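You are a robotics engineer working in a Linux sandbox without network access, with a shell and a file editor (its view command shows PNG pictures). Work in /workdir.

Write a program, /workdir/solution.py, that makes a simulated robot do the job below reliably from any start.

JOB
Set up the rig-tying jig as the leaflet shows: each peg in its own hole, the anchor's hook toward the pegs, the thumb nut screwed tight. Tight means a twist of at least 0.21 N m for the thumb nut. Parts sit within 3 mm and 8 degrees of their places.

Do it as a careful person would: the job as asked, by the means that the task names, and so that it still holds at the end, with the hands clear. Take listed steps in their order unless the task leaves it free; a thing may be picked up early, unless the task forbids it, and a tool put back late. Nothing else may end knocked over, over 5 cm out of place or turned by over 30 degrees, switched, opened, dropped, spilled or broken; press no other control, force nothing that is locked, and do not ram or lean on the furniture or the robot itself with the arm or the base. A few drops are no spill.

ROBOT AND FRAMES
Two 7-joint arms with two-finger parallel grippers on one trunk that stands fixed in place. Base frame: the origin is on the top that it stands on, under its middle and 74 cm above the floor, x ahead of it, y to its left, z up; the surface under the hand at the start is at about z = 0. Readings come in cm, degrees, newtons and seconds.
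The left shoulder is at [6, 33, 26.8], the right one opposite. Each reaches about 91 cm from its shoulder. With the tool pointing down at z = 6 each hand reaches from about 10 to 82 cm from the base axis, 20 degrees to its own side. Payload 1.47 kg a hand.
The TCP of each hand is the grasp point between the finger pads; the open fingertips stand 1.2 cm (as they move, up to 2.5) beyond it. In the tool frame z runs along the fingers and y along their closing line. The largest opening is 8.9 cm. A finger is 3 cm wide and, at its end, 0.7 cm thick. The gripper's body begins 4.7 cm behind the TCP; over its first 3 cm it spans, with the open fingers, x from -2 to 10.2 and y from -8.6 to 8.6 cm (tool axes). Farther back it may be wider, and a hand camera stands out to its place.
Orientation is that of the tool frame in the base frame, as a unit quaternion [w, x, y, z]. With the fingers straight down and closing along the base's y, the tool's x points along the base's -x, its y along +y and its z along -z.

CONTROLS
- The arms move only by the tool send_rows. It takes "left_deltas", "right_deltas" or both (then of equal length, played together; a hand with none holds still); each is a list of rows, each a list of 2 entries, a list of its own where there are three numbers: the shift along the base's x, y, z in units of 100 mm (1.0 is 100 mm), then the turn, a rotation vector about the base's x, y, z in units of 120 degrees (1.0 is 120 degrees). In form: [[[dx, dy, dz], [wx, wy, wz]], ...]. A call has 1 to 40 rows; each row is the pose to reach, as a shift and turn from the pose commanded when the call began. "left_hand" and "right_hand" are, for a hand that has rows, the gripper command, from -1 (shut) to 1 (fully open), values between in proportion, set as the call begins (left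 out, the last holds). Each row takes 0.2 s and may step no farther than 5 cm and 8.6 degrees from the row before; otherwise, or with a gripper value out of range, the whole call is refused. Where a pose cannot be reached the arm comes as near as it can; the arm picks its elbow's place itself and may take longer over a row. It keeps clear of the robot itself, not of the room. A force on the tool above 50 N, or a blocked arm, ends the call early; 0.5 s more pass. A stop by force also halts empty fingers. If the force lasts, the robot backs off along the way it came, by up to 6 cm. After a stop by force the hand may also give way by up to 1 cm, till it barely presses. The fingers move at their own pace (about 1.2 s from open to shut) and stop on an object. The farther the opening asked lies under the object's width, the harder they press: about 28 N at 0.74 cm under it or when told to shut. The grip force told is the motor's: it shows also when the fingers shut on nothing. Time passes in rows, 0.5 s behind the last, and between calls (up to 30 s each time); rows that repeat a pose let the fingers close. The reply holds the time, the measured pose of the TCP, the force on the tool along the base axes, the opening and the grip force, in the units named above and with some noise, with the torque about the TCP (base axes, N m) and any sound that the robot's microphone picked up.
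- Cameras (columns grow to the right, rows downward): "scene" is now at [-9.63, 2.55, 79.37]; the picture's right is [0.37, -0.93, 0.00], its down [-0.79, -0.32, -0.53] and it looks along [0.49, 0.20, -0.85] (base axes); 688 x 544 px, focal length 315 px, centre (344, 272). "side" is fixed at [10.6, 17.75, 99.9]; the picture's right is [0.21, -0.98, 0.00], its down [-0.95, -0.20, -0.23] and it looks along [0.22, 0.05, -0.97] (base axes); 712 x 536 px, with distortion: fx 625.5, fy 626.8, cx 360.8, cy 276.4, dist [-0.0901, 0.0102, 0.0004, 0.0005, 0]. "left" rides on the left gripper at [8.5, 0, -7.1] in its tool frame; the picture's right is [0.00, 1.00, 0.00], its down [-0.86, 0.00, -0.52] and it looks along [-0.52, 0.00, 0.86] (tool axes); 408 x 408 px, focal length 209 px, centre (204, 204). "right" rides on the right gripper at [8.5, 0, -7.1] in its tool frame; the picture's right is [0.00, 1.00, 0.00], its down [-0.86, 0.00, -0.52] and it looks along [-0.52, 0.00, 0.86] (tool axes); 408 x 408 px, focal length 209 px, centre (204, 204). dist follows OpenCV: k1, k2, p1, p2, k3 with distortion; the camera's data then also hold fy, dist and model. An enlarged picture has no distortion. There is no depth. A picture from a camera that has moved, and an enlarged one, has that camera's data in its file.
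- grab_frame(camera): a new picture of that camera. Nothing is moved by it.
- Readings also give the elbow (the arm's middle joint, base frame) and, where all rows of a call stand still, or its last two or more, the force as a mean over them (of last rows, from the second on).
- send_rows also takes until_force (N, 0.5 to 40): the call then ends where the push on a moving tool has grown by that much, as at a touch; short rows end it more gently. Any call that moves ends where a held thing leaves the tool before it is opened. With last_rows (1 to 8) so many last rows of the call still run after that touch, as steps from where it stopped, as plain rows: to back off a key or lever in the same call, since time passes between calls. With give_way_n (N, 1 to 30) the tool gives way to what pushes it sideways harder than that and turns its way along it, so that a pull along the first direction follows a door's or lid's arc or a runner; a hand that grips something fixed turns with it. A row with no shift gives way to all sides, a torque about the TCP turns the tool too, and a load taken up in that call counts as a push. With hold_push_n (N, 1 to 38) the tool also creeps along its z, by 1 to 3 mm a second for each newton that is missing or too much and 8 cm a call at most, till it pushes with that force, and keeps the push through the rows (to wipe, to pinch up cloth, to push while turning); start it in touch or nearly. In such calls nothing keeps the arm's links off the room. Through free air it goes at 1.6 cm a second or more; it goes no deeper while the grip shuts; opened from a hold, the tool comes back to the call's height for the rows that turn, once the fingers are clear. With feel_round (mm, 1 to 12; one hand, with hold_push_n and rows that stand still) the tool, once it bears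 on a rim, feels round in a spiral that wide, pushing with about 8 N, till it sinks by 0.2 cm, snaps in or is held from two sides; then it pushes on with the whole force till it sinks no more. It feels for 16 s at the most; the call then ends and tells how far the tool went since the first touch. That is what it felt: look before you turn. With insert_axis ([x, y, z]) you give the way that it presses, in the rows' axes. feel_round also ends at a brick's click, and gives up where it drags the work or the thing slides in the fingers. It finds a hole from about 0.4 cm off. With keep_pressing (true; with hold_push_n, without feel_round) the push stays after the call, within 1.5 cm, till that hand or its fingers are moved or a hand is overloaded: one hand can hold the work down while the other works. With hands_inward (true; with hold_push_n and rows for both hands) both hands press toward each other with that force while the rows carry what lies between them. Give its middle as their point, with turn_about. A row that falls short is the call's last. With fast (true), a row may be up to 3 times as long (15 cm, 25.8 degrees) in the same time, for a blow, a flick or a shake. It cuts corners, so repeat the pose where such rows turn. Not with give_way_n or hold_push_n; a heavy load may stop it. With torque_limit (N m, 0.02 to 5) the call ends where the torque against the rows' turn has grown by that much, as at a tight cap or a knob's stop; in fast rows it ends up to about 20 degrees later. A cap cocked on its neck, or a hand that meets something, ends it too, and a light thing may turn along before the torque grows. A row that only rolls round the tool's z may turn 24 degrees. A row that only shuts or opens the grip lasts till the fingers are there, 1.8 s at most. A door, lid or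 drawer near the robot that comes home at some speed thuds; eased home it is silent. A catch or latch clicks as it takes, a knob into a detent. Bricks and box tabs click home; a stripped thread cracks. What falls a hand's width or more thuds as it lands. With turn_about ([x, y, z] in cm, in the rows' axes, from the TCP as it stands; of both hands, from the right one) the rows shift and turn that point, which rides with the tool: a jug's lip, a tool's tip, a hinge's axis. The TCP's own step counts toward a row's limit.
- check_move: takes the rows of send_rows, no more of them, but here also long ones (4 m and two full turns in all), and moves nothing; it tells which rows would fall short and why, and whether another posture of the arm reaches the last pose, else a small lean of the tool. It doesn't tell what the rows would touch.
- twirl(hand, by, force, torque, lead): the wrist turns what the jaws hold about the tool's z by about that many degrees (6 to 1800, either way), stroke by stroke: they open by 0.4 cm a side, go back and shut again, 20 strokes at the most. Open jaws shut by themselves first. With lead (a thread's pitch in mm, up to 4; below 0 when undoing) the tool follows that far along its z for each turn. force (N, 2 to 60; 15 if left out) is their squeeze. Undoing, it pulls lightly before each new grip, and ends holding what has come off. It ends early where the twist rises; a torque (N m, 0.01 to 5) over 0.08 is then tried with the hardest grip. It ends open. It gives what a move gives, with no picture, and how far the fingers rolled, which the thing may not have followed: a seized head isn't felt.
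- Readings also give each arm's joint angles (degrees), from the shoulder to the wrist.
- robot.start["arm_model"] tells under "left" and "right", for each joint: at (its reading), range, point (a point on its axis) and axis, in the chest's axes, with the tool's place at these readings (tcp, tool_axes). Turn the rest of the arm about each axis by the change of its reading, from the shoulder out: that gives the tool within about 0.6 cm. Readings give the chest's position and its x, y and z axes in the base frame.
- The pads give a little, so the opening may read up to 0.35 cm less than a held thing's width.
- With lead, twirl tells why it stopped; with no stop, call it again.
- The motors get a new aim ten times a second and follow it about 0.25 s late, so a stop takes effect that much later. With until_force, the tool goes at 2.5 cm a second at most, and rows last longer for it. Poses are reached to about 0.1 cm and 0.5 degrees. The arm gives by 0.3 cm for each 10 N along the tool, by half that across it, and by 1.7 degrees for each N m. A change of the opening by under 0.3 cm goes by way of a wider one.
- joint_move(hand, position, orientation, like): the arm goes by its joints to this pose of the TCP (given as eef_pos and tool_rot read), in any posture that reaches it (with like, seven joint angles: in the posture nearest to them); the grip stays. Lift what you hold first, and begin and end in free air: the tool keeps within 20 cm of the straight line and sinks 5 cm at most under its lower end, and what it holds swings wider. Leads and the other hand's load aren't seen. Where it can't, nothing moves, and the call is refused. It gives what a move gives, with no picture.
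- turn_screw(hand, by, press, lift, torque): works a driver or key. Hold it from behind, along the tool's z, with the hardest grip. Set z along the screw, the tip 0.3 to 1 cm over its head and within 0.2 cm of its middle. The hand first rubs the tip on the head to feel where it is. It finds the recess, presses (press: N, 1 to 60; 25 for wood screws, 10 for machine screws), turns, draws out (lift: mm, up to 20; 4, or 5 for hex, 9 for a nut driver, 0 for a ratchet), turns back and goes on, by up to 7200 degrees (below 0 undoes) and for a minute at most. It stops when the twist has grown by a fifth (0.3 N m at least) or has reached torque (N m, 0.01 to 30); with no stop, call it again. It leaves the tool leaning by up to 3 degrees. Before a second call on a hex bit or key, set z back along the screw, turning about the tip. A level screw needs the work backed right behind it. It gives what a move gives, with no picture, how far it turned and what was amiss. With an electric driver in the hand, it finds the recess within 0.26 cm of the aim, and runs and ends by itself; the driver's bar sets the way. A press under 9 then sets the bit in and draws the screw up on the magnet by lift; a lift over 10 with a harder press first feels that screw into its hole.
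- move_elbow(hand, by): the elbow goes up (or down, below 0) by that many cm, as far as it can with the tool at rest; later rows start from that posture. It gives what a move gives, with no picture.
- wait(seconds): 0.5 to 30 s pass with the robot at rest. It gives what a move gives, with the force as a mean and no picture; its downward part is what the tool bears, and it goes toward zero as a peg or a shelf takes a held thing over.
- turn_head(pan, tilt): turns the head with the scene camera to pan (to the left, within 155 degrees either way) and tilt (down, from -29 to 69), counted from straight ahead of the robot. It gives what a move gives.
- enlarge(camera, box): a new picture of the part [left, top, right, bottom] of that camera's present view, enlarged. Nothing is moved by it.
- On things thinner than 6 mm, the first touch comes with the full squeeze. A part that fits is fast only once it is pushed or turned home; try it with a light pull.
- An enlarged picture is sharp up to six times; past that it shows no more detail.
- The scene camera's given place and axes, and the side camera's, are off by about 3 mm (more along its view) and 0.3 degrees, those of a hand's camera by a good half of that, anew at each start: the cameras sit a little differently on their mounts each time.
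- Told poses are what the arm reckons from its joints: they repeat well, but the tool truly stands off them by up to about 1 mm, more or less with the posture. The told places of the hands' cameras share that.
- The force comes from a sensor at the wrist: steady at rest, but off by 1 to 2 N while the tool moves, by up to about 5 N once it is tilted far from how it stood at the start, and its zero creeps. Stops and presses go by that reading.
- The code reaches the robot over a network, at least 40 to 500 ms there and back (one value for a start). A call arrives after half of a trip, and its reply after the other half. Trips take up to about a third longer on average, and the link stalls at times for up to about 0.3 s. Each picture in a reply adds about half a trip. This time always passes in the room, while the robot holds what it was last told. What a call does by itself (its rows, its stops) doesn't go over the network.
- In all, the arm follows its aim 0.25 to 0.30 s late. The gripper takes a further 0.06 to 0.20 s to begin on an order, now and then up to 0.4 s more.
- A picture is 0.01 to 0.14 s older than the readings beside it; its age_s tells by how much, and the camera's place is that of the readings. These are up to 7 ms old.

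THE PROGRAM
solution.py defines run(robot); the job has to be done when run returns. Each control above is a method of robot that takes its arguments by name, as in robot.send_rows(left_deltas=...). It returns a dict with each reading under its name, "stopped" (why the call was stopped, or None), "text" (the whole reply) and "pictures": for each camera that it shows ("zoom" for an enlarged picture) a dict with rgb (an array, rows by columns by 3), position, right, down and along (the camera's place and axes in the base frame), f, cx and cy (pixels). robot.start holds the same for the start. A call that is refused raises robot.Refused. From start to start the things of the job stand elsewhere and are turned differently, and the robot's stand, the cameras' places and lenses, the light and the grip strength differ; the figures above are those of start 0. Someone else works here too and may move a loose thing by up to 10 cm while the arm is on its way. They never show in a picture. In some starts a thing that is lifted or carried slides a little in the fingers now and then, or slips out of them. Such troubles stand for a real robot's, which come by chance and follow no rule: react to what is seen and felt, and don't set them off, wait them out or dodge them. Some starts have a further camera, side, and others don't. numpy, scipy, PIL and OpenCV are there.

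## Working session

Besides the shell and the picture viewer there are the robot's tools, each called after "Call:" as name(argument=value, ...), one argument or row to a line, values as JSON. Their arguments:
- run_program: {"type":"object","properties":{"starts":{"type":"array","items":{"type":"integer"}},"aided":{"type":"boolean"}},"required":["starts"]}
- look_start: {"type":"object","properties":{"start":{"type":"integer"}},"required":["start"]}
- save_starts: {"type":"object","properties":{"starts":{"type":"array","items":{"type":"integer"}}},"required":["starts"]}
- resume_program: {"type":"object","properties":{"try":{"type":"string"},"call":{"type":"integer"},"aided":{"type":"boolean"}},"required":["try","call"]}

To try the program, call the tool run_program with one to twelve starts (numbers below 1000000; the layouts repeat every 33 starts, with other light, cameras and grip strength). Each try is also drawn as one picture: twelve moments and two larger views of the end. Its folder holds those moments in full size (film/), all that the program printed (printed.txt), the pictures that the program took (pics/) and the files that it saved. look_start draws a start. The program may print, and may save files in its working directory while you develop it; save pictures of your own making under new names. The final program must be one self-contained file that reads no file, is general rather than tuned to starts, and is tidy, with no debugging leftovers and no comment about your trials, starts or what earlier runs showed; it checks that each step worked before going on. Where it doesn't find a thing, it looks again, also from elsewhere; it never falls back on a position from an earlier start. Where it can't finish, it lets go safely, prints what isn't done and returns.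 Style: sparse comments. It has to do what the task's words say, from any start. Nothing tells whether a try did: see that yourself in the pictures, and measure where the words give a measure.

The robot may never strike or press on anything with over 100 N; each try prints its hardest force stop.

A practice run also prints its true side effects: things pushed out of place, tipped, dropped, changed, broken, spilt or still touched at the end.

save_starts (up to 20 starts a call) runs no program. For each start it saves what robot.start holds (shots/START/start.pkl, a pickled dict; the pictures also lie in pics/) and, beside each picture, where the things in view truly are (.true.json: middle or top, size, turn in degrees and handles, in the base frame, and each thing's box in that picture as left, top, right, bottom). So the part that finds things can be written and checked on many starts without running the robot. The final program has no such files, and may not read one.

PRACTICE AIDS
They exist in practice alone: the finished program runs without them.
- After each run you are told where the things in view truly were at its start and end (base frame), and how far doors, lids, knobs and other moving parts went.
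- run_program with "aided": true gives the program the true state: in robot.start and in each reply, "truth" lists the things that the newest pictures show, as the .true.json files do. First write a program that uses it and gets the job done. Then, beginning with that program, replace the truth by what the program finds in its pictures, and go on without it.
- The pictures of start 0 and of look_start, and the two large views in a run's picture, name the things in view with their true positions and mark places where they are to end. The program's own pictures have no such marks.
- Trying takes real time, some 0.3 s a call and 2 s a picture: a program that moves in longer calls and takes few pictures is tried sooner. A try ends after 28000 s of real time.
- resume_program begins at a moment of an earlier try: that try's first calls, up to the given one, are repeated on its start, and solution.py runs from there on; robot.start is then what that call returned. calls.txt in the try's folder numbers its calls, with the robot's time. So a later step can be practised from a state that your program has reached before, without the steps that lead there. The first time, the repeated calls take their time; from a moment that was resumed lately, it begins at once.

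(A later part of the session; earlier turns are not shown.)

```bash
cd /workdir && cat src/c_kit.py src/d_rig.py
```

```text
# ---------------------------------------------------------------- the kit

# The jig's frame lies on the table under the plate's middle; x runs from the anchor to the spindle.
MAT_TOP, PLATE_TOP, SPINDLE_TOP, TENON = 1.2, 3.2, 7.2, 1.2
ANCHOR_X, GUIDE_X, SPINDLE_X = -15.8, 9.6, 14.6
HOLES = [(x, y) for y in (2.8, -2.8) for x in -12.0 + 3.6 * np.arange(6)]
THREAD_LEAD, TIGHT = 1.25, 0.21
BOARD = box((68, 32, MAT_TOP), (0, 5, MAT_TOP / 2))
PLATE = box((36, 11.6, PLATE_TOP - MAT_TOP), (0, 0, (PLATE_TOP + MAT_TOP) / 2))
SPINDLE = rod(0.4, (SPINDLE_X, 0, PLATE_TOP), (SPINDLE_X, 0, SPINDLE_TOP))
RACK = box((9.8, 15.2, 1.4), (-26.1, -0.5, 1.9))
STANDS = [rod(1.1, (7, 12, MAT_TOP), (7, 12, 2.1)), rod(1.5, (23.5, -5.5, MAT_TOP), (23.5, -5.5, 2.1))]
SUPPORTS = [box((400, 400, 10), (0, 0, -5)), BOARD, PLATE, RACK, *STANDS,
            box((3.6, 3.6, 1.4), (-7, 12, 1.9)), box((3.6, 3.6, 1.4), (-13.5, 12, 1.9)),
            box((37.6, 13.2, 0.6), (0, 0, 1.5))]
SPARE_PEG = rod(0.9, (-29, -0.5, 2.6), (-29, -0.5, 5.9))
LEAFLET = moved([box((50, 20, 36), (0, 10, 18))], shift(0, 22, 0) @ turn(X, -32))[0]
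WALL = box((400, 10, 200), (0, 46, 100))
UPRIGHT, OVER = np.eye(4), turn(Y, 180)
ON_BACK, ON_HOOK, ON_SIDES = turn(Y, -90), turn(Y, 58), [turn(X, 90), turn(X, -90)]


def rims(solid, spacing):
    """Points along a solid's sharp edges, each with its piece of edge as a vector."""
    if solid.round:
        count = int(np.clip(2 * np.pi * solid.half[0] / spacing, 12, 48)) // 4 * 4
        ring = turn(Z, np.arange(count) * 360 / count)[:, :3]
        points = np.vstack([(ring[..., 0] + end * Z) * solid.half for end in (-1, 1)])
        pieces = np.vstack([ring[..., 1]] * 2) * 2 * np.pi * solid.half[0] / count
    else:
        points, pieces = [], []
        for axis, a, b in itertools.product(range(3), (-1, 1), (-1, 1)):
            count = int(np.clip(2 * solid.half[axis] / spacing, 2, 60))
            points += [np.roll([t, a, b], axis) * solid.half for t in (np.arange(count) + 0.5) * 2 / count - 1]
            pieces += [np.eye(3)[axis] * 2 * solid.half[axis] / count] * count
    return carry(solid.pose, points), np.array(pieces) @ solid.pose[:3, :3].T


def skin(solid, spacing=0.35):
    """Points spread over a solid's surface, each with its piece of surface as a normal vector."""
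    counts = np.ceil(2 * solid.half / spacing).astype(int)
    cell = 2 * solid.half / counts
    lines = [(np.arange(count) + 0.5) * step - half for count, step, half in zip(counts, cell, solid.half)]
    points, normals = [], []
    for axis, side in itertools.product([2] if solid.round else range(3), (-1, 1)):
        face = np.array(list(itertools.product(*[[side * solid.half[i]] if i == axis else lines[i] for i in range(3)])))
        face = face[np.hypot(face[:, 0], face[:, 1]) < (solid.half[0] - 0.04 if solid.round else np.inf)]
        points.append(face)
        normals.append(np.tile(side * np.eye(3)[axis] * cell.prod() / cell[axis], (len(face), 1)))
    if solid.round:
        ring = turn(Z, np.linspace(0, 360, 3 * counts[0], endpoint=False))[:, :3, 0]
        points += [ring * solid.half + z * Z for z in lines[2]]
        normals += [ring * 2 * np.pi * solid.half[0] / len(ring) * cell[2]] * counts[2]
    return carry(solid.pose, np.vstack(points)), np.vstack(normals) @ solid.pose[:3, :3].T


class Shape:
    """The edges and painted faces of a set of solids; a later solid paints over an earlier one."""

    def __init__(self, solids, spacing=0.25):
        self.solids = solids
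        self.edge, pieces = map(np.vstack, zip(*[rims(solid, spacing) for solid in solids]))
        self.height = self.edge[:, 2].max()
        self.middle = Z * self.height / 2
        self.radius = np.linalg.norm(self.edge - self.middle, axis=1).max()
        cores = []
        for solid in solids:
            count = int(np.round(2 * solid.half[2] / spacing)) * solid.round
            for share, side in itertools.product((np.arange(count) + 0.5) * 2 / max(count, 1) - 1, (-1, 1)):
                way = solid.pose[:3, 2] * solid.half[2]
                cores.append([*(solid.pose[:3, 3] + share * way), *(2 * way / count), side * solid.half[0]])
        self.cores = np.array(cores).reshape(-1, 7)
        self.pieces = np.vstack([pieces, self.cores[:, 3:6]])
        self.faces = {}
        for i, solid in enumerate(solids):
            if solid.paint:
                face = np.hstack(skin(solid))
                for later in solids[i + 1:]:
                    face = face[distance(later, face[:, :3]) > 0.01]
                self.faces[solid.paint] = np.vstack([self.faces.get(solid.paint, face[:0]), face])

    def outline(self, poses, view, cover=()):
        """Edge points in the shape's frame, their pixels, the edges' normals there and their visible lengths."""
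        eye = carry(inverse(poses), view.eye)[..., None, :]
        core, along, radius = self.cores[:, :3], unit(self.cores[:, 3:6]), self.cores[:, 6:]
        across = np.cross(along, eye - core)
        lean = np.clip(radius / np.maximum(np.linalg.norm(across, axis=-1, keepdims=True), 1e-6), -1, 1)
        flank = core + radius * (unit(across) * np.sqrt(1 - lean ** 2) + np.cross(unit(across), along) * lean)
        points = np.concatenate([np.broadcast_to(self.edge, flank.shape[:-2] + self.edge.shape), flank], -2)
        placed = carry(poses, points)
        pixels = view.pixels(placed)
        way = view.pixels(carry(poses, points + self.pieces)) - pixels
        shown = view.shows(pixels) & ~hidden(points, eye, self.solids) & ~hidden(placed, view.eye, cover)
        length = np.linalg.norm(way, axis=-1) / view.scale(placed) * shown
        return points, pixels, unit(way[..., ::-1] * [1, -1]), length

    def patches(self, paint, poses, view, cover=()):
        """Pixels of the faces with this paint, and their visible areas; metal shows its colour only from above."""
        spots, normals = self.faces[paint][:, :3], self.faces[paint][:, 3:]
        eye = carry(inverse(poses), view.eye)[..., None, :]
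        placed = carry(poses, spots)
        pixels = view.pixels(placed)
        area = np.maximum(np.sum(normals * unit(eye - spots), -1), 0) * view.shows(pixels)
        area *= ~hidden(np.broadcast_to(spots, placed.shape), eye, self.solids) & ~hidden(placed, view.eye, cover)
        if paint in ("steel", "brass"):
            area *= np.where(poses[..., 2, :3] @ unit(normals).T > 0.5, 1, 0.3 * (paint == "brass"))
        return pixels, area * np.clip(25 / np.linalg.norm(normals, axis=1).sum(), 1.5, 7)


class Kind(Shape):
    """A kind of part, its frame at its foot with z up as fitted. A pinch is a point, a closing line, a width and a cost."""

    def __init__(self, name, solids, pinches, rests, turns=0, depth=1.0, squeeze=1.0):
        super().__init__(solids)
        self.name, self.rests, self.depth, self.squeeze = name, rests, depth, squeeze
        self.pinches = [(np.array(point, float), axis, width, cost) for point, axis, width, cost in pinches]
        self.round = turns == 0
        self.twins = turn(Z, np.arange(0, 360, 360 / (turns or 24)))
        self.flat = self.height < 0.4
        self.reversible = self.round and not any(rest is OVER for rest in rests)

    def lowest(self, poses):
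        return (poses[..., 2, :3] @ self.edge.T).min(-1) + poses[..., 2, 3]

    def nearest(self, pose, other):
        """Of the poses that look like this one, the nearest to another."""
        if self.reversible and pose[:3, 2] @ other[:3, 2] < 0:
            pose = pose @ turn(Y, 180, self.middle)
        if self.round:
            return frame(pose[:3, 3], pose[:3, 2], np.cross(other[:3, 1], pose[:3, 2]) + 1e-6)
        return max(pose @ self.twins, key=lambda twin: np.sum(twin[:3, :3] * other[:3, :3]))


def peg(colour):
    solids = [rod(0.4, 0.15, 1.23, colour), rod(0.7, 1.23, 2.2, colour), rod(0.46, 2.38, 2.73, colour),
              rod(0.7, 2.94, 4.46, colour), rod(0.28, 0, 0.15)]
    pinches = [((0, 0, 3.7), Y, 1.4, 0), ((0, 0, 1.7), Y, 1.4, 2), ((0, 0, 2.23), Z, 4.5, 3), ((0, 0, 4.15), Y, 1.4, 4)]
    return Kind(f"{colour} peg", solids, pinches, [UPRIGHT, ON_BACK, OVER], depth=1.5)


def washer(name, radius, thickness, paint):
    solids = [rod(radius, 0, thickness, paint), rod(0.53, 0, thickness)]
    return Kind(name, solids, [((0, 0, thickness / 2), Y, 2 * radius, 0)], [UPRIGHT], depth=0.5, squeeze=0.45)


PEGS = {colour: peg(colour) for colour in ("red", "yellow", "blue")}
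ANCHOR = Kind(
    "anchor",
    [box((1.35, 1.35, 1.24), (0, 0, 0.62)), box((1.96, 1.96, 3.04), (0, 0, 2.76), "steel"),
     rod(0.2, (1, 0, 2.55), (1.78, 0, 2.55), "brass"), rod(0.2, (1.78, 0, 2.57), (2.08, 0, 2.92), "brass"),
     rod(0.2, (2.1, 0, 2.92), (2.1, 0, 3.64), "brass")],
    [((0, 0, 3.2), Y, 2.0, 0), ((0, 0, 1.9), Y, 2.0, 1.5), ((0.65, 0, 3.25), X, 3.3, 2), ((0, 0, 2.14), Z, 4.3, 3)],
    [UPRIGHT, ON_BACK, *ON_SIDES, OVER, ON_HOOK], turns=1, depth=1.2)
GUIDE = Kind(
    "guide",
    [box((0.97, 0.97, 1.22), (0, 0, 0.61), "black"), box((1.56, 1.56, 2.38), (0, 0, 2.41), "black"),
     rod(0.74, (-0.2, 0, 4.33), (0.2, 0, 4.33), "white"), rod(0.41, (-0.2, 0, 4.33), (0.2, 0, 4.33))],
    [((0, 0, z), axis, 1.6, cost) for z, cost in ((2.8, 0), (2.0, 1.5)) for axis in (X, Y)],
    [UPRIGHT, ON_BACK, ON_SIDES[0]], turns=2, depth=0.8)
FELT = washer("felt pad", 2.0, 0.3, "red")
DISC = washer("brake disc", 1.6, 0.2, "steel")
SPOOL = Kind(
    "spool",
    [rod(2.7, 0, 0.2, "black"), rod(2.55, 0.2, 2.0), rod(2.7, 2.0, 2.2, "black"), rod(2.2, 0, 2.2, "green"),
     rod(0.9, 0, 2.2, "black"), rod(0.55, 0, 2.2)],
    [((0, 0, 1.1), Y, 5.4, 0), ((0, 0, 1.1), Z, 2.2, 3)], [UPRIGHT, ON_BACK], depth=1.2)
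NUT = Kind(
    "thumb nut", [rod(0.7, 0, 0.5), rod(1.48, 0.5, 1.5, "brass"), rod(0.43, 0, 1.5)],
    [((0, 0, 1.0), Y, 3.0, 0), ((0, 0, 1.25), Y, 3.0, 1), ((0, 0, 0.75), Y, 3.0, 1), ((0, 0, 0.75), Z, 1.5, 3)], [UPRIGHT, ON_BACK, OVER], depth=0.8)
JIG = Shape([PLATE, SPINDLE, box((1.47, 1.47, 0.2), (ANCHOR_X, 0, PLATE_TOP - 0.1)),
             box((1.07, 1.07, 0.2), (GUIDE_X, 0, PLATE_TOP - 0.1)),
             *[rod(0.43, (x, y, PLATE_TOP - 0.1), (x, y, PLATE_TOP)) for x, y in HOLES]])


def seats(pegs):
    """The steps in the leaflet's order: what goes where, and at what height its foot meets the jig."""
    sunk = PLATE_TOP - TENON
    steps = [(ANCHOR, ANCHOR_X, 0, sunk), (GUIDE, GUIDE_X, 0, sunk)]
    steps += [(PEGS[colour], x, y, sunk) for (x, y), colour in sorted(pegs.items())]
    height = PLATE_TOP
    for kind in (FELT, SPOOL, DISC, NUT):
        steps.append((kind, SPINDLE_X, 0, height))
        height += kind.height
    return [SimpleNamespace(kind=kind, pose=shift(x, y, z), entry=PLATE_TOP if z == sunk else SPINDLE_TOP,
                            filled=False, tight=kind is not NUT, misses=0) for kind, x, y, z in steps]


def where(part):
    return carry(part.pose, part.kind.middle)


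class Bench:
    """Where the jig and the parts are believed to be."""

    def __init__(self):
        self.jig = None
        self.seats = []
        self.loose = []

    def missing(self, kind):
        """How many parts of a kind are neither fitted nor found."""
        return (sum(seat.kind is kind and not seat.filled for seat in self.seats)
                - sum(part.kind is kind for part in self.loose))

    def fitted(self):
        return [SimpleNamespace(kind=seat.kind, pose=self.jig @ seat.pose) for seat in self.seats if seat.filled]

    def forget(self, part):
        self.loose = [other for other in self.loose if other is not part]

    def supports(self, margin=0.0):
        solids = moved(SUPPORTS, self.jig)
        for solid in solids:
            solid.half = solid.half + [margin, margin, 0]
        return solids

    def things(self, but=None):
        solids = moved([SPINDLE, SPARE_PEG, LEAFLET], self.jig)
        for part in self.loose + self.fitted():
            if part is not but:
                solids += moved([solid for solid in part.kind.solids if solid.half.max() > 0.3], part.pose)
        return solids

    def room(self):
        """What an arm on its way keeps clear of."""
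        low = box((400, 400, 20), (0, 0, SPINDLE_TOP + 0.3 - 10))
        if self.jig is None:
            return [low, box((40, 400, 28), (66, 0, 14))]
        return [low] + moved([LEAFLET, WALL], self.jig)

    def height(self, points):
        """Height of the surface under these points."""
        local = carry(inverse(self.jig), points)
        height = np.zeros(local.shape[:-1])
        for solid in SUPPORTS[1:-1]:
            level = np.concatenate([local[..., :2], np.full_like(local[..., :1], solid.pose[2, 3])], -1)
            height = np.maximum(height, (distance(solid, level) < 0) * (solid.pose[2, 3] + solid.half[2]))
        return height

    def within(self, points):
        """Which points lie where a loose part may be."""
        local = carry(inverse(self.jig), points)
        return (np.abs(local[..., 0]) < 60) & (local[..., 1] < 22.5) & (points[..., 0] > -5)


# ---------------------------------------------------------------- moving

PARKED = np.array([70.0, -15, -160, 105, 0, 60, 0])
EASY = np.array([40.0, 0, 0, 100, 0, 75, 0])
TRAVEL_HEIGHT, ROOMY = 9.2, 3.8
NO_LOAD = np.zeros((0, 4))


class Rig:
    """The robot with its newest readings; one hand works while the other is parked."""

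    def __init__(self, robot, bench):
        self.robot, self.bench, self.now = robot, bench, robot.start
        self.arms = {hand: Arm(robot.start, hand) for hand in HANDS}
        self.parked = {hand: np.vstack(arm.body(PARKED)) for hand, arm in self.arms.items()}
        self.posts = [rod(5.8, -5, 14)] + [moved([POST], shift(*arm.shoulder[:2]))[0] for arm in self.arms.values()]
        self.load = {hand: NO_LOAD for hand in HANDS}
        self.refused = {hand: [] for hand in HANDS}
        self.chance = np.random.default_rng(0)

    def call(self, name, **arguments):
        try:
            reply = getattr(self.robot, name)(**arguments)
        except self.robot.Refused as refusal:
            raise Impasse(f"{name} was refused ({refusal})") from None
        if "left_eef_pos" in reply:
            self.now = reply
        if "left the tool" in (reply.get("stopped") or ""):
            raise Trouble("a part slipped out of the fingers")
        return reply

    def pose(self, hand):
        pose = shift(*self.now[f"{hand}_eef_pos"])
        pose[:3, :3] = Rotation.from_quat(np.roll(self.now[f"{hand}_tool_rot"], -1)).as_matrix()
        return pose

    def joints(self, hand):
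        return np.array(self.now[f"{hand}_joint angles"], float)

    def opening(self, hand):
        return self.now[f"{hand}_grip_width"]

    def squeezing(self, hand):
        return self.now[f"{hand}_finger_force"] > 2.5

    def rows(self, hand, pose, step):
        here = self.pose(hand)
        way, spin = pose[:3, 3] - here[:3, 3], turn_between(here, pose)
        count = int(min(max(np.linalg.norm(way) / step, np.linalg.norm(spin) / 5) + 1, 38))
        return [[(way * share / 10).tolist(), (spin * share / 120).tolist()] for share in np.arange(1, count + 1) / count]

    def can_slide(self, hand, pose, *further):
        rows = self.rows(hand, pose, 2.0) + [self.rows(hand, later, 2.0)[-1] for later in further]
        return "short" not in self.call("check_move", **{f"{hand}_deltas": rows})["text"]

    def slide(self, hand, pose, step=2.0, **options):
        """Moves the tool in a straight line; tells whether it got there."""
        rows = self.rows(hand, pose, step)
        reply = self.call("send_rows", **{f"{hand}_deltas": rows + rows[-1:]}, **options)
        return not reply["stopped"] and np.linalg.norm(self.pose(hand)[:3, 3] - pose[:3, 3]) < 0.3

    def settle(self, hand, pose, times):
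        for _ in range(times):
            if (apart(self.pose(hand), pose) > [0.05, 0.5]).any():
                self.slide(hand, pose, step=0.2)

    def stay(self, hand, rows=2, **options):
        return self.call("send_rows", **{f"{hand}_deltas": [[[0, 0, 0], [0, 0, 0]]] * rows}, **options)

    def set_opening(self, hand, width):
        self.stay(hand, 1, **{f"{hand}_hand": float(np.clip(2 * width / FULL_OPENING - 1, -1, 1))})

    def hover(self, hand, pose, load=None):
        """The pose above this one from which the hand may travel."""
        group = carry_balls(pose, np.vstack([HAND_BALLS, self.load[hand] if load is None else load]))
        return shift(z=max(TRAVEL_HEIGHT - (group[:, 2] - group[:, 3]).min(), 0)) @ pose

    def rise(self, hand):
        for ahead in (0.0, 1.0, 3.0):
            here = self.pose(hand)
            above = self.hover(hand, here)
            if above[2, 3] < here[2, 3] + 0.5 or self.slide(hand, shift(x=ahead) @ above):
                return
        raise Trouble(f"the {hand} hand could not be lifted")

    def robot_gap(self, hand, body, other):
        moving = np.concatenate(body[2:], -2)
        return np.min([self.arms[hand].own_gap(body), ball_gap(moving, other), ball_gap(moving, MAST) + 2.5], 0)

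    def postures(self, hand, pose, near, least=0.3):
        """The usable joint angles for a pose, and their costs."""
        arm = self.arms[hand]
        found = arm.postures(pose)
        for refused in self.refused[hand]:
            found = found[np.abs(found - refused).max(1) > 20]
        if len(found) == 0:
            return found, np.zeros(0)
        body = arm.body(found)
        gap = self.robot_gap(hand, body, self.parked[other_hand(hand)])
        clear = solid_gap(np.concatenate(body[2:7], -2), self.bench.room())
        cost = (np.abs(found - near) @ [3, 3, 3, 3, 2, 2, 1.5] + np.abs(found - EASY) @ [0, 0, 4, 0, 2, 0, 0]) / 1000
        cost += np.maximum(25 - arm.slack(found), 0) ** 2 / 150 + np.maximum(25 - found[:, 3], 0) / 10
        cost += 0.6 * np.maximum(5 - gap, 0) + 2.5 * np.maximum(2.5 - gap, 0) + 0.5 * np.maximum(3 - clear, 0)
        usable = (gap > least) & (clear > -1)
        return found[usable], cost[usable]

    def roomy_posture(self, hand, pose, near):
        found, cost = self.postures(hand, pose, near, least=ROOMY)
        return SimpleNamespace(joints=found[cost.argmin()], cost=cost.min()) if len(found) else None

    def gaps(self, hand, joints):
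        """Gaps to the robot, to the things on the table and to what stands behind them, at each of these postures."""
        arm, other = self.arms[hand], other_hand(hand)
        body = arm.body(joints)
        moving = np.concatenate(body[2:] + [carry_balls(arm.pose(joints), self.load[hand])], -2)
        low, *behind = self.bench.room()
        return np.stack([self.robot_gap(hand, body, np.vstack(self.arms[other].body(self.joints(other)))),
                         solid_gap(moving, [low]), solid_gap(moving, behind, 6.0)], -1)

    def route(self, hand, goal, direct):
        """Postures that lead to the goal by straight moves of the joints."""
        start, arm = self.joints(hand), self.arms[hand]
        needed = np.minimum(self.gaps(hand, np.array([start, goal])).min(0) - 0.4, [3.0, 0.8, 4.0])

        def free(a, b):
            return (self.gaps(hand, np.linspace(a, b, int(np.abs(a - b).max() / 6) + 3)) >= needed).all()

        if direct and free(start, goal):
            return [goal]
        for spread in (8, 15, 25, 40, 60):
            stops = start + self.chance.uniform(0.1, 0.9, (150, 1)) * (goal - start)
            stops += self.chance.normal(0, spread, (150, 7))
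            stops = stops[(arm.slack(stops) > 8) & (self.gaps(hand, stops) > [3.5, 2.5, 5.0]).all(1)]
            stops = stops[np.argsort(np.linalg.norm(stops - start, axis=1) + np.linalg.norm(stops - goal, axis=1))][:25]
            firsts, lasts = [], []
            for stop in stops:
                first, last = free(start, stop), free(stop, goal)
                if first and last:
                    return [stop, goal]
                firsts, lasts = firsts + [stop] * int(first), lasts + [stop] * int(last)
            for first, last in itertools.product(firsts[:5], lasts[:5]):
                if free(first, last):
                    return [first, last, goal]
        raise Impasse(f"no way was found for the {hand} arm")

    def swing(self, hand, joints, pose=None, halvings=5):
        """One straight move of the joints; in halves where the tool's path bends much or the whole is refused."""
        start = self.joints(hand)
        path = self.arms[hand].pose(np.linspace(start, joints, 9))
        points, pose = path[:, :3, 3], path[-1] if pose is None else pose
        bend = np.linalg.norm(points - np.linspace(points[0], points[-1], 9), axis=1).max()
        if not halvings or (bend < 14 and points[:, 2].min() > points[[0, -1], 2].min() - 3.5):
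            try:
                reply = self.call("joint_move", hand=hand, position=pose[:3, 3].tolist(), like=joints.tolist(),
                                  orientation=np.roll(Rotation.from_matrix(pose[:3, :3]).as_quat(), 1).tolist())
                if np.linalg.norm(self.pose(hand)[:3, 3] - pose[:3, 3]) > 2:
                    raise Trouble(f"the {hand} arm was held up ({reply['stopped']})")
                return
            except Impasse:
                if not halvings or np.abs(joints - start).max() < 10 or self.gaps(hand, joints)[0] < ROOMY:
                    raise
        self.swing(hand, (start + joints) / 2, None, halvings - 1)
        self.swing(hand, joints, pose, halvings - 1)

    def travel(self, hand, joints, pose=None):
        """Tells whether the arm got there; a posture to which no way is found is avoided from then on."""
        self.rise(hand)
        if self.opening(hand) > 3.7 and not self.squeezing(hand):
            self.set_opening(hand, 3.0)
        for attempt in range(3):
            try:
                *stops, goal = self.route(hand, joints, direct=attempt == 0)
                for stop in stops:
                    self.swing(hand, stop)
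                self.swing(hand, goal, pose)
                return True
            except Impasse:
                if self.gaps(hand, self.joints(hand))[0] < 3.5 and self.pose(hand)[0, 3] < 35:
                    self.slide(hand, shift(3, 0, 1) @ self.pose(hand))
        self.refused[hand].append(joints)
        return False

    def body(self):
        return np.vstack([MAST] + [group for hand, arm in self.arms.items() for group in arm.body(self.joints(hand))])

    def is_parked(self, hand):
        return np.abs(self.joints(hand) - PARKED).max() < 20

    def park(self, hand):
        if not (self.is_parked(hand) or self.travel(hand, PARKED) or self.travel(hand, PARKED)):
            raise Trouble(f"the {hand} arm could not be parked")

    def park_both(self):
        for hand in sorted(HANDS, key=lambda hand: self.pose(hand)[2, 3], reverse=True):
            self.park(hand)

    def go(self, hand, pose, joints):
        self.park(other_hand(hand))
        return self.travel(hand, joints, pose)


def other_hand(hand):
    return HANDS[1 - HANDS.index(hand)]
```

```bash
cd /workdir && cat src/e_see.py
```

```text
# ---------------------------------------------------------------- pictures

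FAINT = 0.025


def ramp(values, low, high):
    return np.clip((values - low) / (high - low), 0, 1)


def blur(image, sigma):
    return cv2.GaussianBlur(image, (0, 0), sigma)


def sample(image, pixels):
    pixels = pixels.astype(np.float32)
    return cv2.remap(image, pixels[..., 0], pixels[..., 1], cv2.INTER_LINEAR, borderMode=cv2.BORDER_REPLICATE)


def paint_map(rgb, paint):
    """How much each pixel looks like this paint, from 0 to 1."""
    hue, rich, bright = cv2.split(cv2.cvtColor(rgb.astype(np.float32) / 255, cv2.COLOR_RGB2HSV))
    if paint == "black":
        return ramp(bright, 0.42, 0.3) * ramp(rich * bright, 0.1, 0.06)
    if paint in ("steel", "white"):
        return ramp(bright, 0.22, 0.32) * ramp(rich, 0.26, 0.17)
    middle, spread, least = {"red": (0, 14, 0.45), "yellow": (51, 11, 0.55), "blue": (222, 22, 0.4),
                             "brass": (47, 16, 0.56), "green": (152, 25, 0.35)}[paint]
    return ramp(np.abs(wrap(hue - middle)), spread + 6, spread - 2) * ramp(rich, least - 0.05, least + 0.08) * ramp(bright, 0.08, 0.16)


class View:
    """A picture with its camera's pose (x to the right, y down, z ahead)."""

    def __init__(self, rgb, pose, focal, centre, valid=None):
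        self.rgb, self.pose, self.focal, self.centre = rgb, pose, focal, np.array(centre, float)
        self.valid = np.ones(rgb.shape[:2], np.uint8) if valid is None else valid
        self.size = np.array(rgb.shape[1::-1])

    @classmethod
    def of(cls, picture, mount=np.eye(4)):
        pose = frame(picture["position"], picture["along"], picture["right"]) @ mount
        return cls(picture["rgb"], pose, picture["f"], (picture["cx"] - 0.5, picture["cy"] - 0.5))

    def remounted(self, mount):
        view = copy.copy(self)
        view.pose = self.pose @ mount
        return view

    @property
    def eye(self):
        return self.pose[:3, 3]

    @property
    def lens(self):
        return np.array([[self.focal, 0, self.centre[0]], [0, self.focal, self.centre[1]], [0, 0, 1]])

    @cached_property
    def slopes(self):
        """The colours' slopes along the rows and the columns, as shares of the brightness around."""
        image = blur(self.rgb.astype(np.float32), 0.7)
        light = blur(image.max(-1), 5)[..., None] + 25
        return [cv2.Sobel(image, -1, *order) / (8 * light) for order in ((1, 0), (0, 1))]

    def pixels(self, points):
        local = (points - self.eye) @ self.pose[:3, :3]
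        return self.centre + self.focal * local[..., :2] / np.maximum(local[..., 2:], 0.01)

    def scale(self, points):
        """Pixels to a cm at these points."""
        return self.focal / np.maximum((points - self.eye) @ self.pose[:3, 2], 0.01)

    def shows(self, pixels):
        at = np.clip(np.round(pixels), 0, self.size - 1).astype(int)
        return (np.abs(at - pixels) < 1).all(-1) & (self.valid[at[..., 1], at[..., 0]] > 0)

    def rays(self, pixels):
        flat = (pixels - self.centre) / self.focal
        return flat @ self.pose[:3, :2].T + self.pose[:3, 2]

    def on_level(self, pixels, z):
        rays = self.rays(pixels)
        return self.eye + rays * ((z - self.eye[2]) / np.minimum(rays[..., 2], -1e-3))[..., None]

    def around(self, point, reach, scale):
        """The view straight at a point, at so many pixels to a cm."""
        half = int(reach * scale)
        pose = frame(self.eye, point - self.eye, self.pose[:3, 0])
        near = View(np.zeros((2 * half + 1,) * 2), pose, scale * np.linalg.norm(point - self.eye), (half, half))
        warp = near.lens @ pose[:3, :3].T @ self.pose[:3, :3] @ inverse(self.lens)
        shrink = self.scale(point) / scale
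        low, high = (np.clip(self.pixels(point) + side * (2 * half * shrink + 9), 0, self.size).astype(int) for side in (-1, 1))
        if (high - low).min() < 2:
            raise Trouble("that place is out of the picture")
        part = np.s_[low[1]:high[1], low[0]:high[0]]
        warp = warp @ [[1, 0, low[0]], [0, 1, low[1]], [0, 0, 1]]
        rgb = blur(self.rgb[part], 0.4 * shrink) if shrink > 1.3 else self.rgb[part]
        near.rgb = cv2.warpPerspective(rgb, warp, tuple(near.size), borderMode=cv2.BORDER_REPLICATE)
        near.valid = cv2.warpPerspective(self.valid[part], warp, tuple(near.size), flags=cv2.INTER_NEAREST)
        return near

    def standing_out(self, paint, scale):
        """Where a paint shows more than it does in the surroundings."""
        shown = paint_map(self.rgb, paint) * self.valid
        small = cv2.resize(shown, None, fx=2 / scale, fy=2 / scale, interpolation=cv2.INTER_AREA)
        return shown - cv2.resize(blur(small, 6), tuple(self.size)) * (paint != "green")

    def edges_near(self, pixels, normals, reach):
        """For each pixel, how far along its normal the likeliest edge lies, and how clear that is."""
        steps = np.arange(-np.ceil(reach) - 0.5, np.ceil(reach) + 1, 0.5)
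        along_x, along_y = (sample(slope, pixels[:, None] + steps[:, None] * normals[:, None]) for slope in self.slopes)
        nx, ny = normals.T[..., None, None]
        across = np.linalg.norm(along_x * nx + along_y * ny, axis=-1)
        strength = np.maximum(across - np.linalg.norm(along_x * ny - along_y * nx, axis=-1), 0)[:, 1:-1]
        before, at, after = across[:, :-2], across[:, 1:-1], across[:, 2:]
        clear = (at >= before) * (at > after) * strength ** 2 / (strength ** 2 + FAINT ** 2 / 3)
        offsets = steps[1:-1] + 0.25 * np.clip((after - before) / np.maximum(2 * at - before - after, 1e-9), -1, 1)
        best = np.arange(len(pixels)), (clear * (1 + np.minimum(3 * strength, 0.6)) * np.exp(-(offsets / reach) ** 2)).argmax(1)
        return offsets[best], clear[best]


# ---------------------------------------------------------------- fitting shapes to pictures

def solve(residuals, size):
    """One Gauss-Newton step."""
    now = residuals(np.zeros(size))
    slopes = np.column_stack([(residuals(1e-5 * step) - now) / 1e-5 for step in np.eye(size)])
    return -np.linalg.lstsq(slopes, now, rcond=None)[0]


def match(view, shape, pose, reach, cover=()):
    """Pairs a shape's visible edge points with the picture's edges within reach (cm)."""
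    points, pixels, normals, length = shape.outline(pose, view, cover)
    shown = length > 0.02
    if shown.sum() < 8:
        raise Trouble("too little is in view")
    points, pixels, normals, length = points[shown], pixels[shown], normals[shown], length[shown]
    scale = view.scale(carry(pose, points))
    reach = max(reach * np.median(scale), 1.2)
    offsets, clear = view.edges_near(pixels, normals, reach)
    trust = clear / (1 + (2 * offsets / reach) ** 2) ** 2
    weight = np.sqrt(trust * length / max(length.sum() / 14, 1)) / (0.025 * scale + 0.3)
    on_edge = clear * np.exp(-(offsets / (0.05 * scale + 0.6)) ** 2)
    return SimpleNamespace(points=points, normals=normals, found=pixels + offsets[:, None] * normals, weight=weight,
                           share=on_edge @ length / length.sum(), length=length.sum())


def misses(view, pose, pairs):
    return np.sum((view.pixels(carry(pose, pairs.points)) - pairs.found) * pairs.normals, -1) * pairs.weight


def fit(view, shape, pose, belief, cover=(), reaches=(0.3, 0.22, 0.15, 0.1, 0.08)):
    """Draws a shape onto the picture's edges; belief(pose) gives further residuals."""
    for reach in reaches:
        pairs, about = match(view, shape, pose, reach, cover), pose[:3, 3]

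        def residuals(step):
            trial = nudge(pose, step, about)
            return np.append(misses(view, trial, pairs), belief(trial))

        pose = nudge(pose, solve(residuals, 6), about)
    return pose


def staying(pose, point, axes, spread):
    """The belief that a pose is near this one: spread holds cm along the axes, then degrees about them."""
    def belief(trial):
        return np.append((carry(trial, point) - carry(pose, point)) @ axes, turn_between(pose, trial) @ axes) / spread
    return belief


def slide_over(view, kind, poses, point, reach, cover=()):
    """Slides the part, in each of the poses, over the picture; gives the best score and the pixel of its middle for each."""
    scale = 8
    slack = int(reach * scale)
    spread = np.linalg.norm(np.cross(carry(poses, kind.middle) - point, unit(point - view.eye)), axis=-1).max()
    near = view.around(point, kind.radius * 1.15 + spread + reach + 0.3, scale)
    gx, gy = near.slopes
    power = np.sum(gx * gx + gy * gy, -1) + FAINT ** 2
    maps = [np.sum(gx * gx - gy * gy, -1) / power * near.valid, np.sum(2 * gx * gy, -1) / power * near.valid]
    _, pixels, normals, length = kind.outline(poses, near, cover)
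    terms = [(pixels, length * (normals[..., 0] ** 2 - normals[..., 1] ** 2)), (pixels, length * 2 * normals.prod(-1))]
    for paint in kind.faces:
        maps.append(near.standing_out(paint, scale) - 0.4)
        terms.append(kind.patches(paint, poses, near, cover))
    side, width = 2 * slack + 1, near.size[0] - 2 * slack
    scores = -0.3 * length.sum(-1, keepdims=True)
    for image, (pixels, weights) in zip(maps, terms):
        which, spot = np.nonzero(weights)
        at = np.clip(np.round(pixels[which, spot]).astype(int) - slack, 0, width - 1)
        cells, cell = np.unique(at @ [1, width], return_inverse=True)
        stencils = csr_matrix((weights[which, spot].astype(np.float32), (which, cell)), (len(poses), len(cells)))
        windows = sliding_window_view(image.astype(np.float32), (side, side))[np.divmod(cells, width)]
        scores = scores + stencils @ windows.reshape(len(cells), side ** 2)
    steps = np.column_stack(np.divmod(scores.argmax(1), side)[::-1]) - slack
    return scores.max(1), view.pixels(near.eye + near.rays(near.pixels(carry(poses, kind.middle)) + steps))


def judge(near, kind, pose, cover=()):
    """How well a part in this pose explains the picture: a score, and the shares of its edges and paint that show."""
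    pairs = match(near, kind, pose, 0.1, cover)
    scale = near.scale(carry(pose, kind.middle))
    shown = total = 0.0
    for paint in kind.faces:
        pixels, area = kind.patches(paint, pose, near, cover)
        shown, total = shown + sample(near.standing_out(paint, scale), pixels[None])[0] @ area, total + area.sum()
    return SimpleNamespace(kind=kind, pose=pose, score=(pairs.share - 0.3) * pairs.length + shown - 0.4 * total,
                           edges=pairs.share, paint=shown / max(total, 0.1), close=False, seat=None)


def close_up(view, kind, point):
    return view.around(point, kind.radius + 2.5, min(view.scale(point), 30))


def likeness(kind, a, b):
    """The angle between poses, leaving out the turns that the part doesn't show."""
    if kind.round:
        angle = angle_between(a[..., :3, 2], b[:3, 2])
        return np.minimum(angle, 180 - angle) if kind.reversible else angle
    traces = [np.sum(a[..., :3, :3] * (b @ twin)[:3, :3], (-1, -2)) for twin in kind.twins]
    return np.degrees(np.arccos(np.clip((np.max(traces, 0) - 1) / 2, -1, 1)))


def best_few(kind, poses, scores, count, apart):
    chosen, scores = [], scores.copy()
    while len(chosen) < count and scores.max() > -np.inf:
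        chosen.append(scores.argmax())
        scores[likeness(kind, poses, poses[chosen[-1]]) < apart] = -np.inf
    return chosen


def rested(view, kind, turns, pixels, level):
    """The part in these attitudes, lying on a level with its middle seen at these pixels."""
    poses = turns.copy()
    poses[:, :3, 3] = -poses[:, :3, :3] @ kind.middle
    poses[:, :3, 3] += view.on_level(pixels, level - kind.lowest(poses))
    return poses


def identify(view, bench, kind, pixel, reach=1.5, cover=()):
    """The likeliest way for a part of this kind to lie near a pixel."""
    ground = view.on_level(pixel, kind.height / 2 + bench.height(view.on_level(pixel, 2.0)))
    ring = ground + np.vstack([turn(Z, np.arange(0, 360, 30))[:, :3, 0] * r for r in (0, 1.5, kind.radius + 0.7)])
    levels = np.unique(bench.height(ring))
    yaws = turn(Z, np.arange(0, 360, 10))
    turns = np.vstack([yaws[:1 if kind.round and abs(rest[2, 2]) > 0.9 else None] @ rest for rest in kind.rests])
    level = bench.height(ground)
    scores, pixels = slide_over(view, kind, rested(view, kind, turns, pixel, level), ground, reach, cover)
    few = best_few(kind, turns, scores, 4, 25)
    trials = [(turns[i], pixels[i], z, 0.4) for i in few for z in levels]
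    leans = np.array([turn(axis, angle) for axis in yaws[::3, :3, 0] for angle in (12, 25)])
    leaning = np.vstack([leans @ turns[i] for i in few[:3]])
    poses = rested(view, kind, leaning, np.repeat(pixels[few[:3]], len(leans), 0), levels[0])
    scores, pixels = slide_over(view, kind, poses, carry(poses[0], kind.middle), 0.6, cover)
    trials += [(leaning[i], pixels[i], z, 8.0) for i in best_few(kind, leaning, scores, 2, 25) for z in levels[:2]]
    near, supports, found = close_up(view, kind, carry(poses[0], kind.middle)), bench.supports(), []
    for attitude, pixel, level, freedom in trials:
        pose = rested(view, kind, attitude[None], pixel, level)[0]
        if bench.height(carry(pose, kind.middle)) > level + 0.1 and freedom < 1:
            continue
        still = staying(pose, kind.middle, np.eye(3), [2, 2, 9, freedom, freedom, 30])
        try:
            pose = fit(near, kind, pose, lambda trial: np.append(still(trial), (kind.lowest(trial) - level) / 0.03), cover)
            found.append(judge(near, kind, pose, cover))
        except Trouble:
            continue
        rim, middle = carry(pose, kind.edge), carry(pose, kind.middle)
        buried = -min(distance(solid, rim).min() for solid in supports)
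        afloat = level - bench.height(middle + np.vstack([np.eye(3), -np.eye(3)]) * 0.25).max()
        doubt = max(buried - 0.2, 0) + (afloat > 0.1) * 0.3 + (freedom > 1) * (0.06 if len(levels) > 1 else 0.15)
        found[-1].score -= doubt * abs(found[-1].score)
    if not found:
        raise Trouble("too little is in view")
    return max(found, key=lambda sighting: sighting.score)


def plausible(sighting):
    least = 0.1 if sighting.seat and sighting.kind is ANCHOR else 0.35
    return sighting.edges > 0.5 and sighting.paint > least and sighting.score > (2.5 if sighting.seat else 3)


def in_hand(view, kind, tool, grip, cover, lifted):
    """How a part sits in the fingers: at its former height until it is lifted, then perhaps slid down or swung."""
    pose, middle = tool @ grip, carry(tool @ grip, kind.middle)
    near, pads, closing = close_up(view, kind, middle), carry(tool, 1.8 * Z), tool[:3, 1]
    depth = unit(middle - view.eye) if lifted else Z
    axes = frame(0 * Z, depth, np.cross(closing, depth))[:3, :3]
    sinking = -axes[2, 0]

    def fitted(believed, spread, step=0.0):
        belief = staying(believed, carry(inverse(believed), pads), axes, spread)
        seen = judge(near, kind, fit(near, kind, shift(*axes[:, 0] * step) @ believed, belief, cover), cover)
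        seen.merit = seen.edges - 0.015 * np.linalg.norm(belief(seen.pose)) ** 2 - apart(believed, pose)[1] / 500
        # One picture hardly shows depth: a shift across the view is put down to sliding downward.
        shown = (carry(seen.pose @ inverse(believed), pads) - pads) @ axes[:, 0]
        seen.pose = shift(*-depth * depth[2] * shown * sinking / (sinking ** 2 + 0.05)) @ seen.pose
        return seen

    if lifted:
        found = [fitted(pose, [0.5, 0.05, 0.05, 0.4, 0.5, 0.4], sinking * step) for step in (0, 0.4, 0.8, 1.2, -0.4)]
    else:
        found = [fitted(pose, [0.3, 0.2, 0.02, 1.5, 0.7, 1.5], step) for step in (0, 0.3, -0.3)]
    seen = max(found, key=lambda sighting: sighting.merit)
    if seen.edges > 0.55:
        return seen
    slides = np.outer(np.arange(0, 2.9 if lifted else 0.1, 0.35), closing * closing[2] - Z)
    poses = np.vstack([shift(*slide) @ turn(closing, np.arange(-60, 61, 6), pads) @ pose for slide in slides])
    scores, _ = slide_over(view, kind, poses, middle, 0.3, cover)
    found = [fitted(poses[i], [0.3, 0.15, 0.1, 3, 6, 3]) for i in best_few(kind, poses, scores, 16, 5)]
    slipped = max(found, key=lambda sighting: sighting.merit)
    return slipped if slipped.merit > seen.merit + 0.07 and slipped.score > max(seen.score, 3) else seen


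def glimpse_jig(view):
    """The jig's rough pose: a white plate on a green board, in the picture laid flat."""
    cell, low = 0.5, np.array([-10.0, -75])
    grid = np.stack(np.meshgrid(np.arange(180), np.arange(300)), -1) * cell + low
    pixels = view.pixels(np.dstack([grid, np.full(grid.shape[:2], PLATE_TOP)]))
    rgb = sample(view.rgb, pixels) * view.shows(pixels)[..., None]
    white, green = paint_map(rgb, "white"), paint_map(rgb, "green")
    patch = np.stack(np.meshgrid(*[np.arange(-84, 85) * cell] * 2, [0.0]), -1)[:, :, 0]
    best = (-np.inf, None)
    for yaw in range(0, 360, 3):
        local = patch @ turn(Z, yaw)[:3, :3]
        plate, board, rack = (distance(solid, local + Z * solid.pose[2, 3]) < 0 for solid in (PLATE, BOARD, RACK))
        mat = board & ~plate & ~rack
        score = (cv2.filter2D(white - green, -1, plate / plate.sum(), borderType=cv2.BORDER_CONSTANT)
                 + cv2.filter2D(green, -1, mat / mat.sum(), borderType=cv2.BORDER_CONSTANT))
        if score.max() > best[0]:
            best = score.max(), shift(*grid.reshape(-1, 2)[score.argmax()]) @ turn(Z, yaw)
    if best[0] < 1.0:
        raise Trouble("the jig was not found")
    return best[1]


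def fit_jig(view, jig, reach, yaws=(0,), cover=(), spread=(3, 3, 0.5, 0.4, 0.4, 5)):
    """The jig's pose as this view has it, and the share of its edges that were found."""
    poses = jig @ turn(Z, np.array(yaws, float))
    scores, pixels = slide_over(view, JIG, poses, carry(jig, JIG.middle), reach, cover)
    pose = shift(*(view.on_level(pixels[scores.argmax()], JIG.middle[2]) - carry(jig, JIG.middle))) @ poses[scores.argmax()]
    pose = fit(view, JIG, pose, staying(jig, JIG.middle, np.eye(3), spread), cover)
    return pose, match(view, JIG, pose, 0.1, cover).share


def calibrate(views, covers, jig, camera_spread, jig_spread):
    """How a camera sits on its mount and where the jig is, from views of the jig."""
    mount, seen = np.eye(4), [fit_jig(view, jig, 1.5, np.arange(-2, 2.1, 0.5), cover) for view, cover in zip(views, covers)]
    if min(share for _, share in seen) < 0.4:
        raise Trouble("the jig does not show clearly")
    pairs = [match(view, JIG, pose, 0.12, cover) for view, cover, (pose, _) in zip(views, covers, seen)]
    beliefs = staying(mount, 0 * Z, np.eye(3), camera_spread), staying(jig, JIG.middle, np.eye(3), jig_spread)
    for _ in range(3):
        def residuals(step):
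            trial_mount, trial_jig = nudge(mount, step[:6], 0 * Z), nudge(jig, step[6:], jig[:3, 3])
            return np.concatenate([misses(view.remounted(trial_mount), trial_jig, pair) for view, pair in zip(views, pairs)]
                                  + [beliefs[0](trial_mount), beliefs[1](trial_jig)])

        step = solve(residuals, 12)
        mount, jig = nudge(mount, step[:6], 0 * Z), nudge(jig, step[6:], jig[:3, 3])
        pairs = [match(view.remounted(mount), JIG, jig, 0.12, cover) for view, cover in zip(views, covers)]
    return mount, jig


def read_plan(view):
    """Which colour of peg the leaflet's drawing from above shows in which hole; None if it isn't in view."""
    grey = blur(view.rgb.mean(-1).astype(np.float32), 1.0)
    corners = np.float32([[-1, 1], [1, 1], [1, -1], [-1, -1]] * PLATE.half[:2])
    ring = turn(Z, np.arange(0, 360, 30))[:, :2, 0]
    maps = {paint: paint_map(view.rgb, paint) for paint in (*PEGS, "green")}
    slope = np.hypot(*np.gradient(np.log(grey + 10)))
    masks = [cv2.morphologyEx(np.uint8(grey < limit), cv2.MORPH_OPEN, np.ones((7, 7))) for limit in range(60, 250, 6)]
    for mask in masks + [np.uint8(slope > limit) for limit in (0.05, 0.035, 0.025, 0.015)]:
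        for contour in map(cv2.convexHull, cv2.findContours(mask, cv2.RETR_LIST, cv2.CHAIN_APPROX_SIMPLE)[0]):
            quad = cv2.approxPolyDP(contour, 0.02 * cv2.arcLength(contour, True), True)[:, 0].astype(np.float32)
            if len(quad) != 4 or cv2.contourArea(quad) < 2500:
                continue
            quad = quad if cv2.contourArea(quad, oriented=True) > 0 else quad[::-1]
            for first in range(4):
                warp = cv2.getPerspectiveTransform(corners, np.roll(quad, first, 0))

                def mean(image, places, radius):
                    pixels = cv2.perspectiveTransform(np.array(places)[:, None] + radius * ring, warp)
                    return sample(image, pixels).mean(1)

                plan = {hole: colour for colour in PEGS for hole, share in zip(HOLES, mean(maps[colour], HOLES, 0.25)) if share > 0.5}
                dark = mean(grey, HOLES, 0.15) < 0.8 * mean(grey, HOLES, 1.2)
                if plan and all(hole in plan or dot for hole, dot in zip(HOLES, dark)) and mean(maps["green"], [(SPINDLE_X, 0)], 1.9) > 0.3:
                    return plan
    return None


def seeds(view, bench, paint, scale=6):
    """Pixels where a paint stands out, the clearest first."""
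    shrink = min(scale / np.median(view.scale(view.on_level(view.size * [[0.5, 0.5]], 2.0))), 1)
    cue = cv2.resize(view.standing_out(paint, scale / shrink), None, fx=shrink, fy=shrink, interpolation=cv2.INTER_AREA)
    cue = blur(cue, 0.45 * scale)
    peaks = (cue == cv2.dilate(cue, np.ones((2 * scale + 1,) * 2))) & (cue > {"brass": 0.07, "black": 0.45}.get(paint, 0.3))
    pixels = (np.argwhere(peaks)[np.argsort(-cue[peaks]), ::-1] + 0.5) / shrink - 0.5
    return pixels[bench.within(view.on_level(pixels, 2.0))]
```

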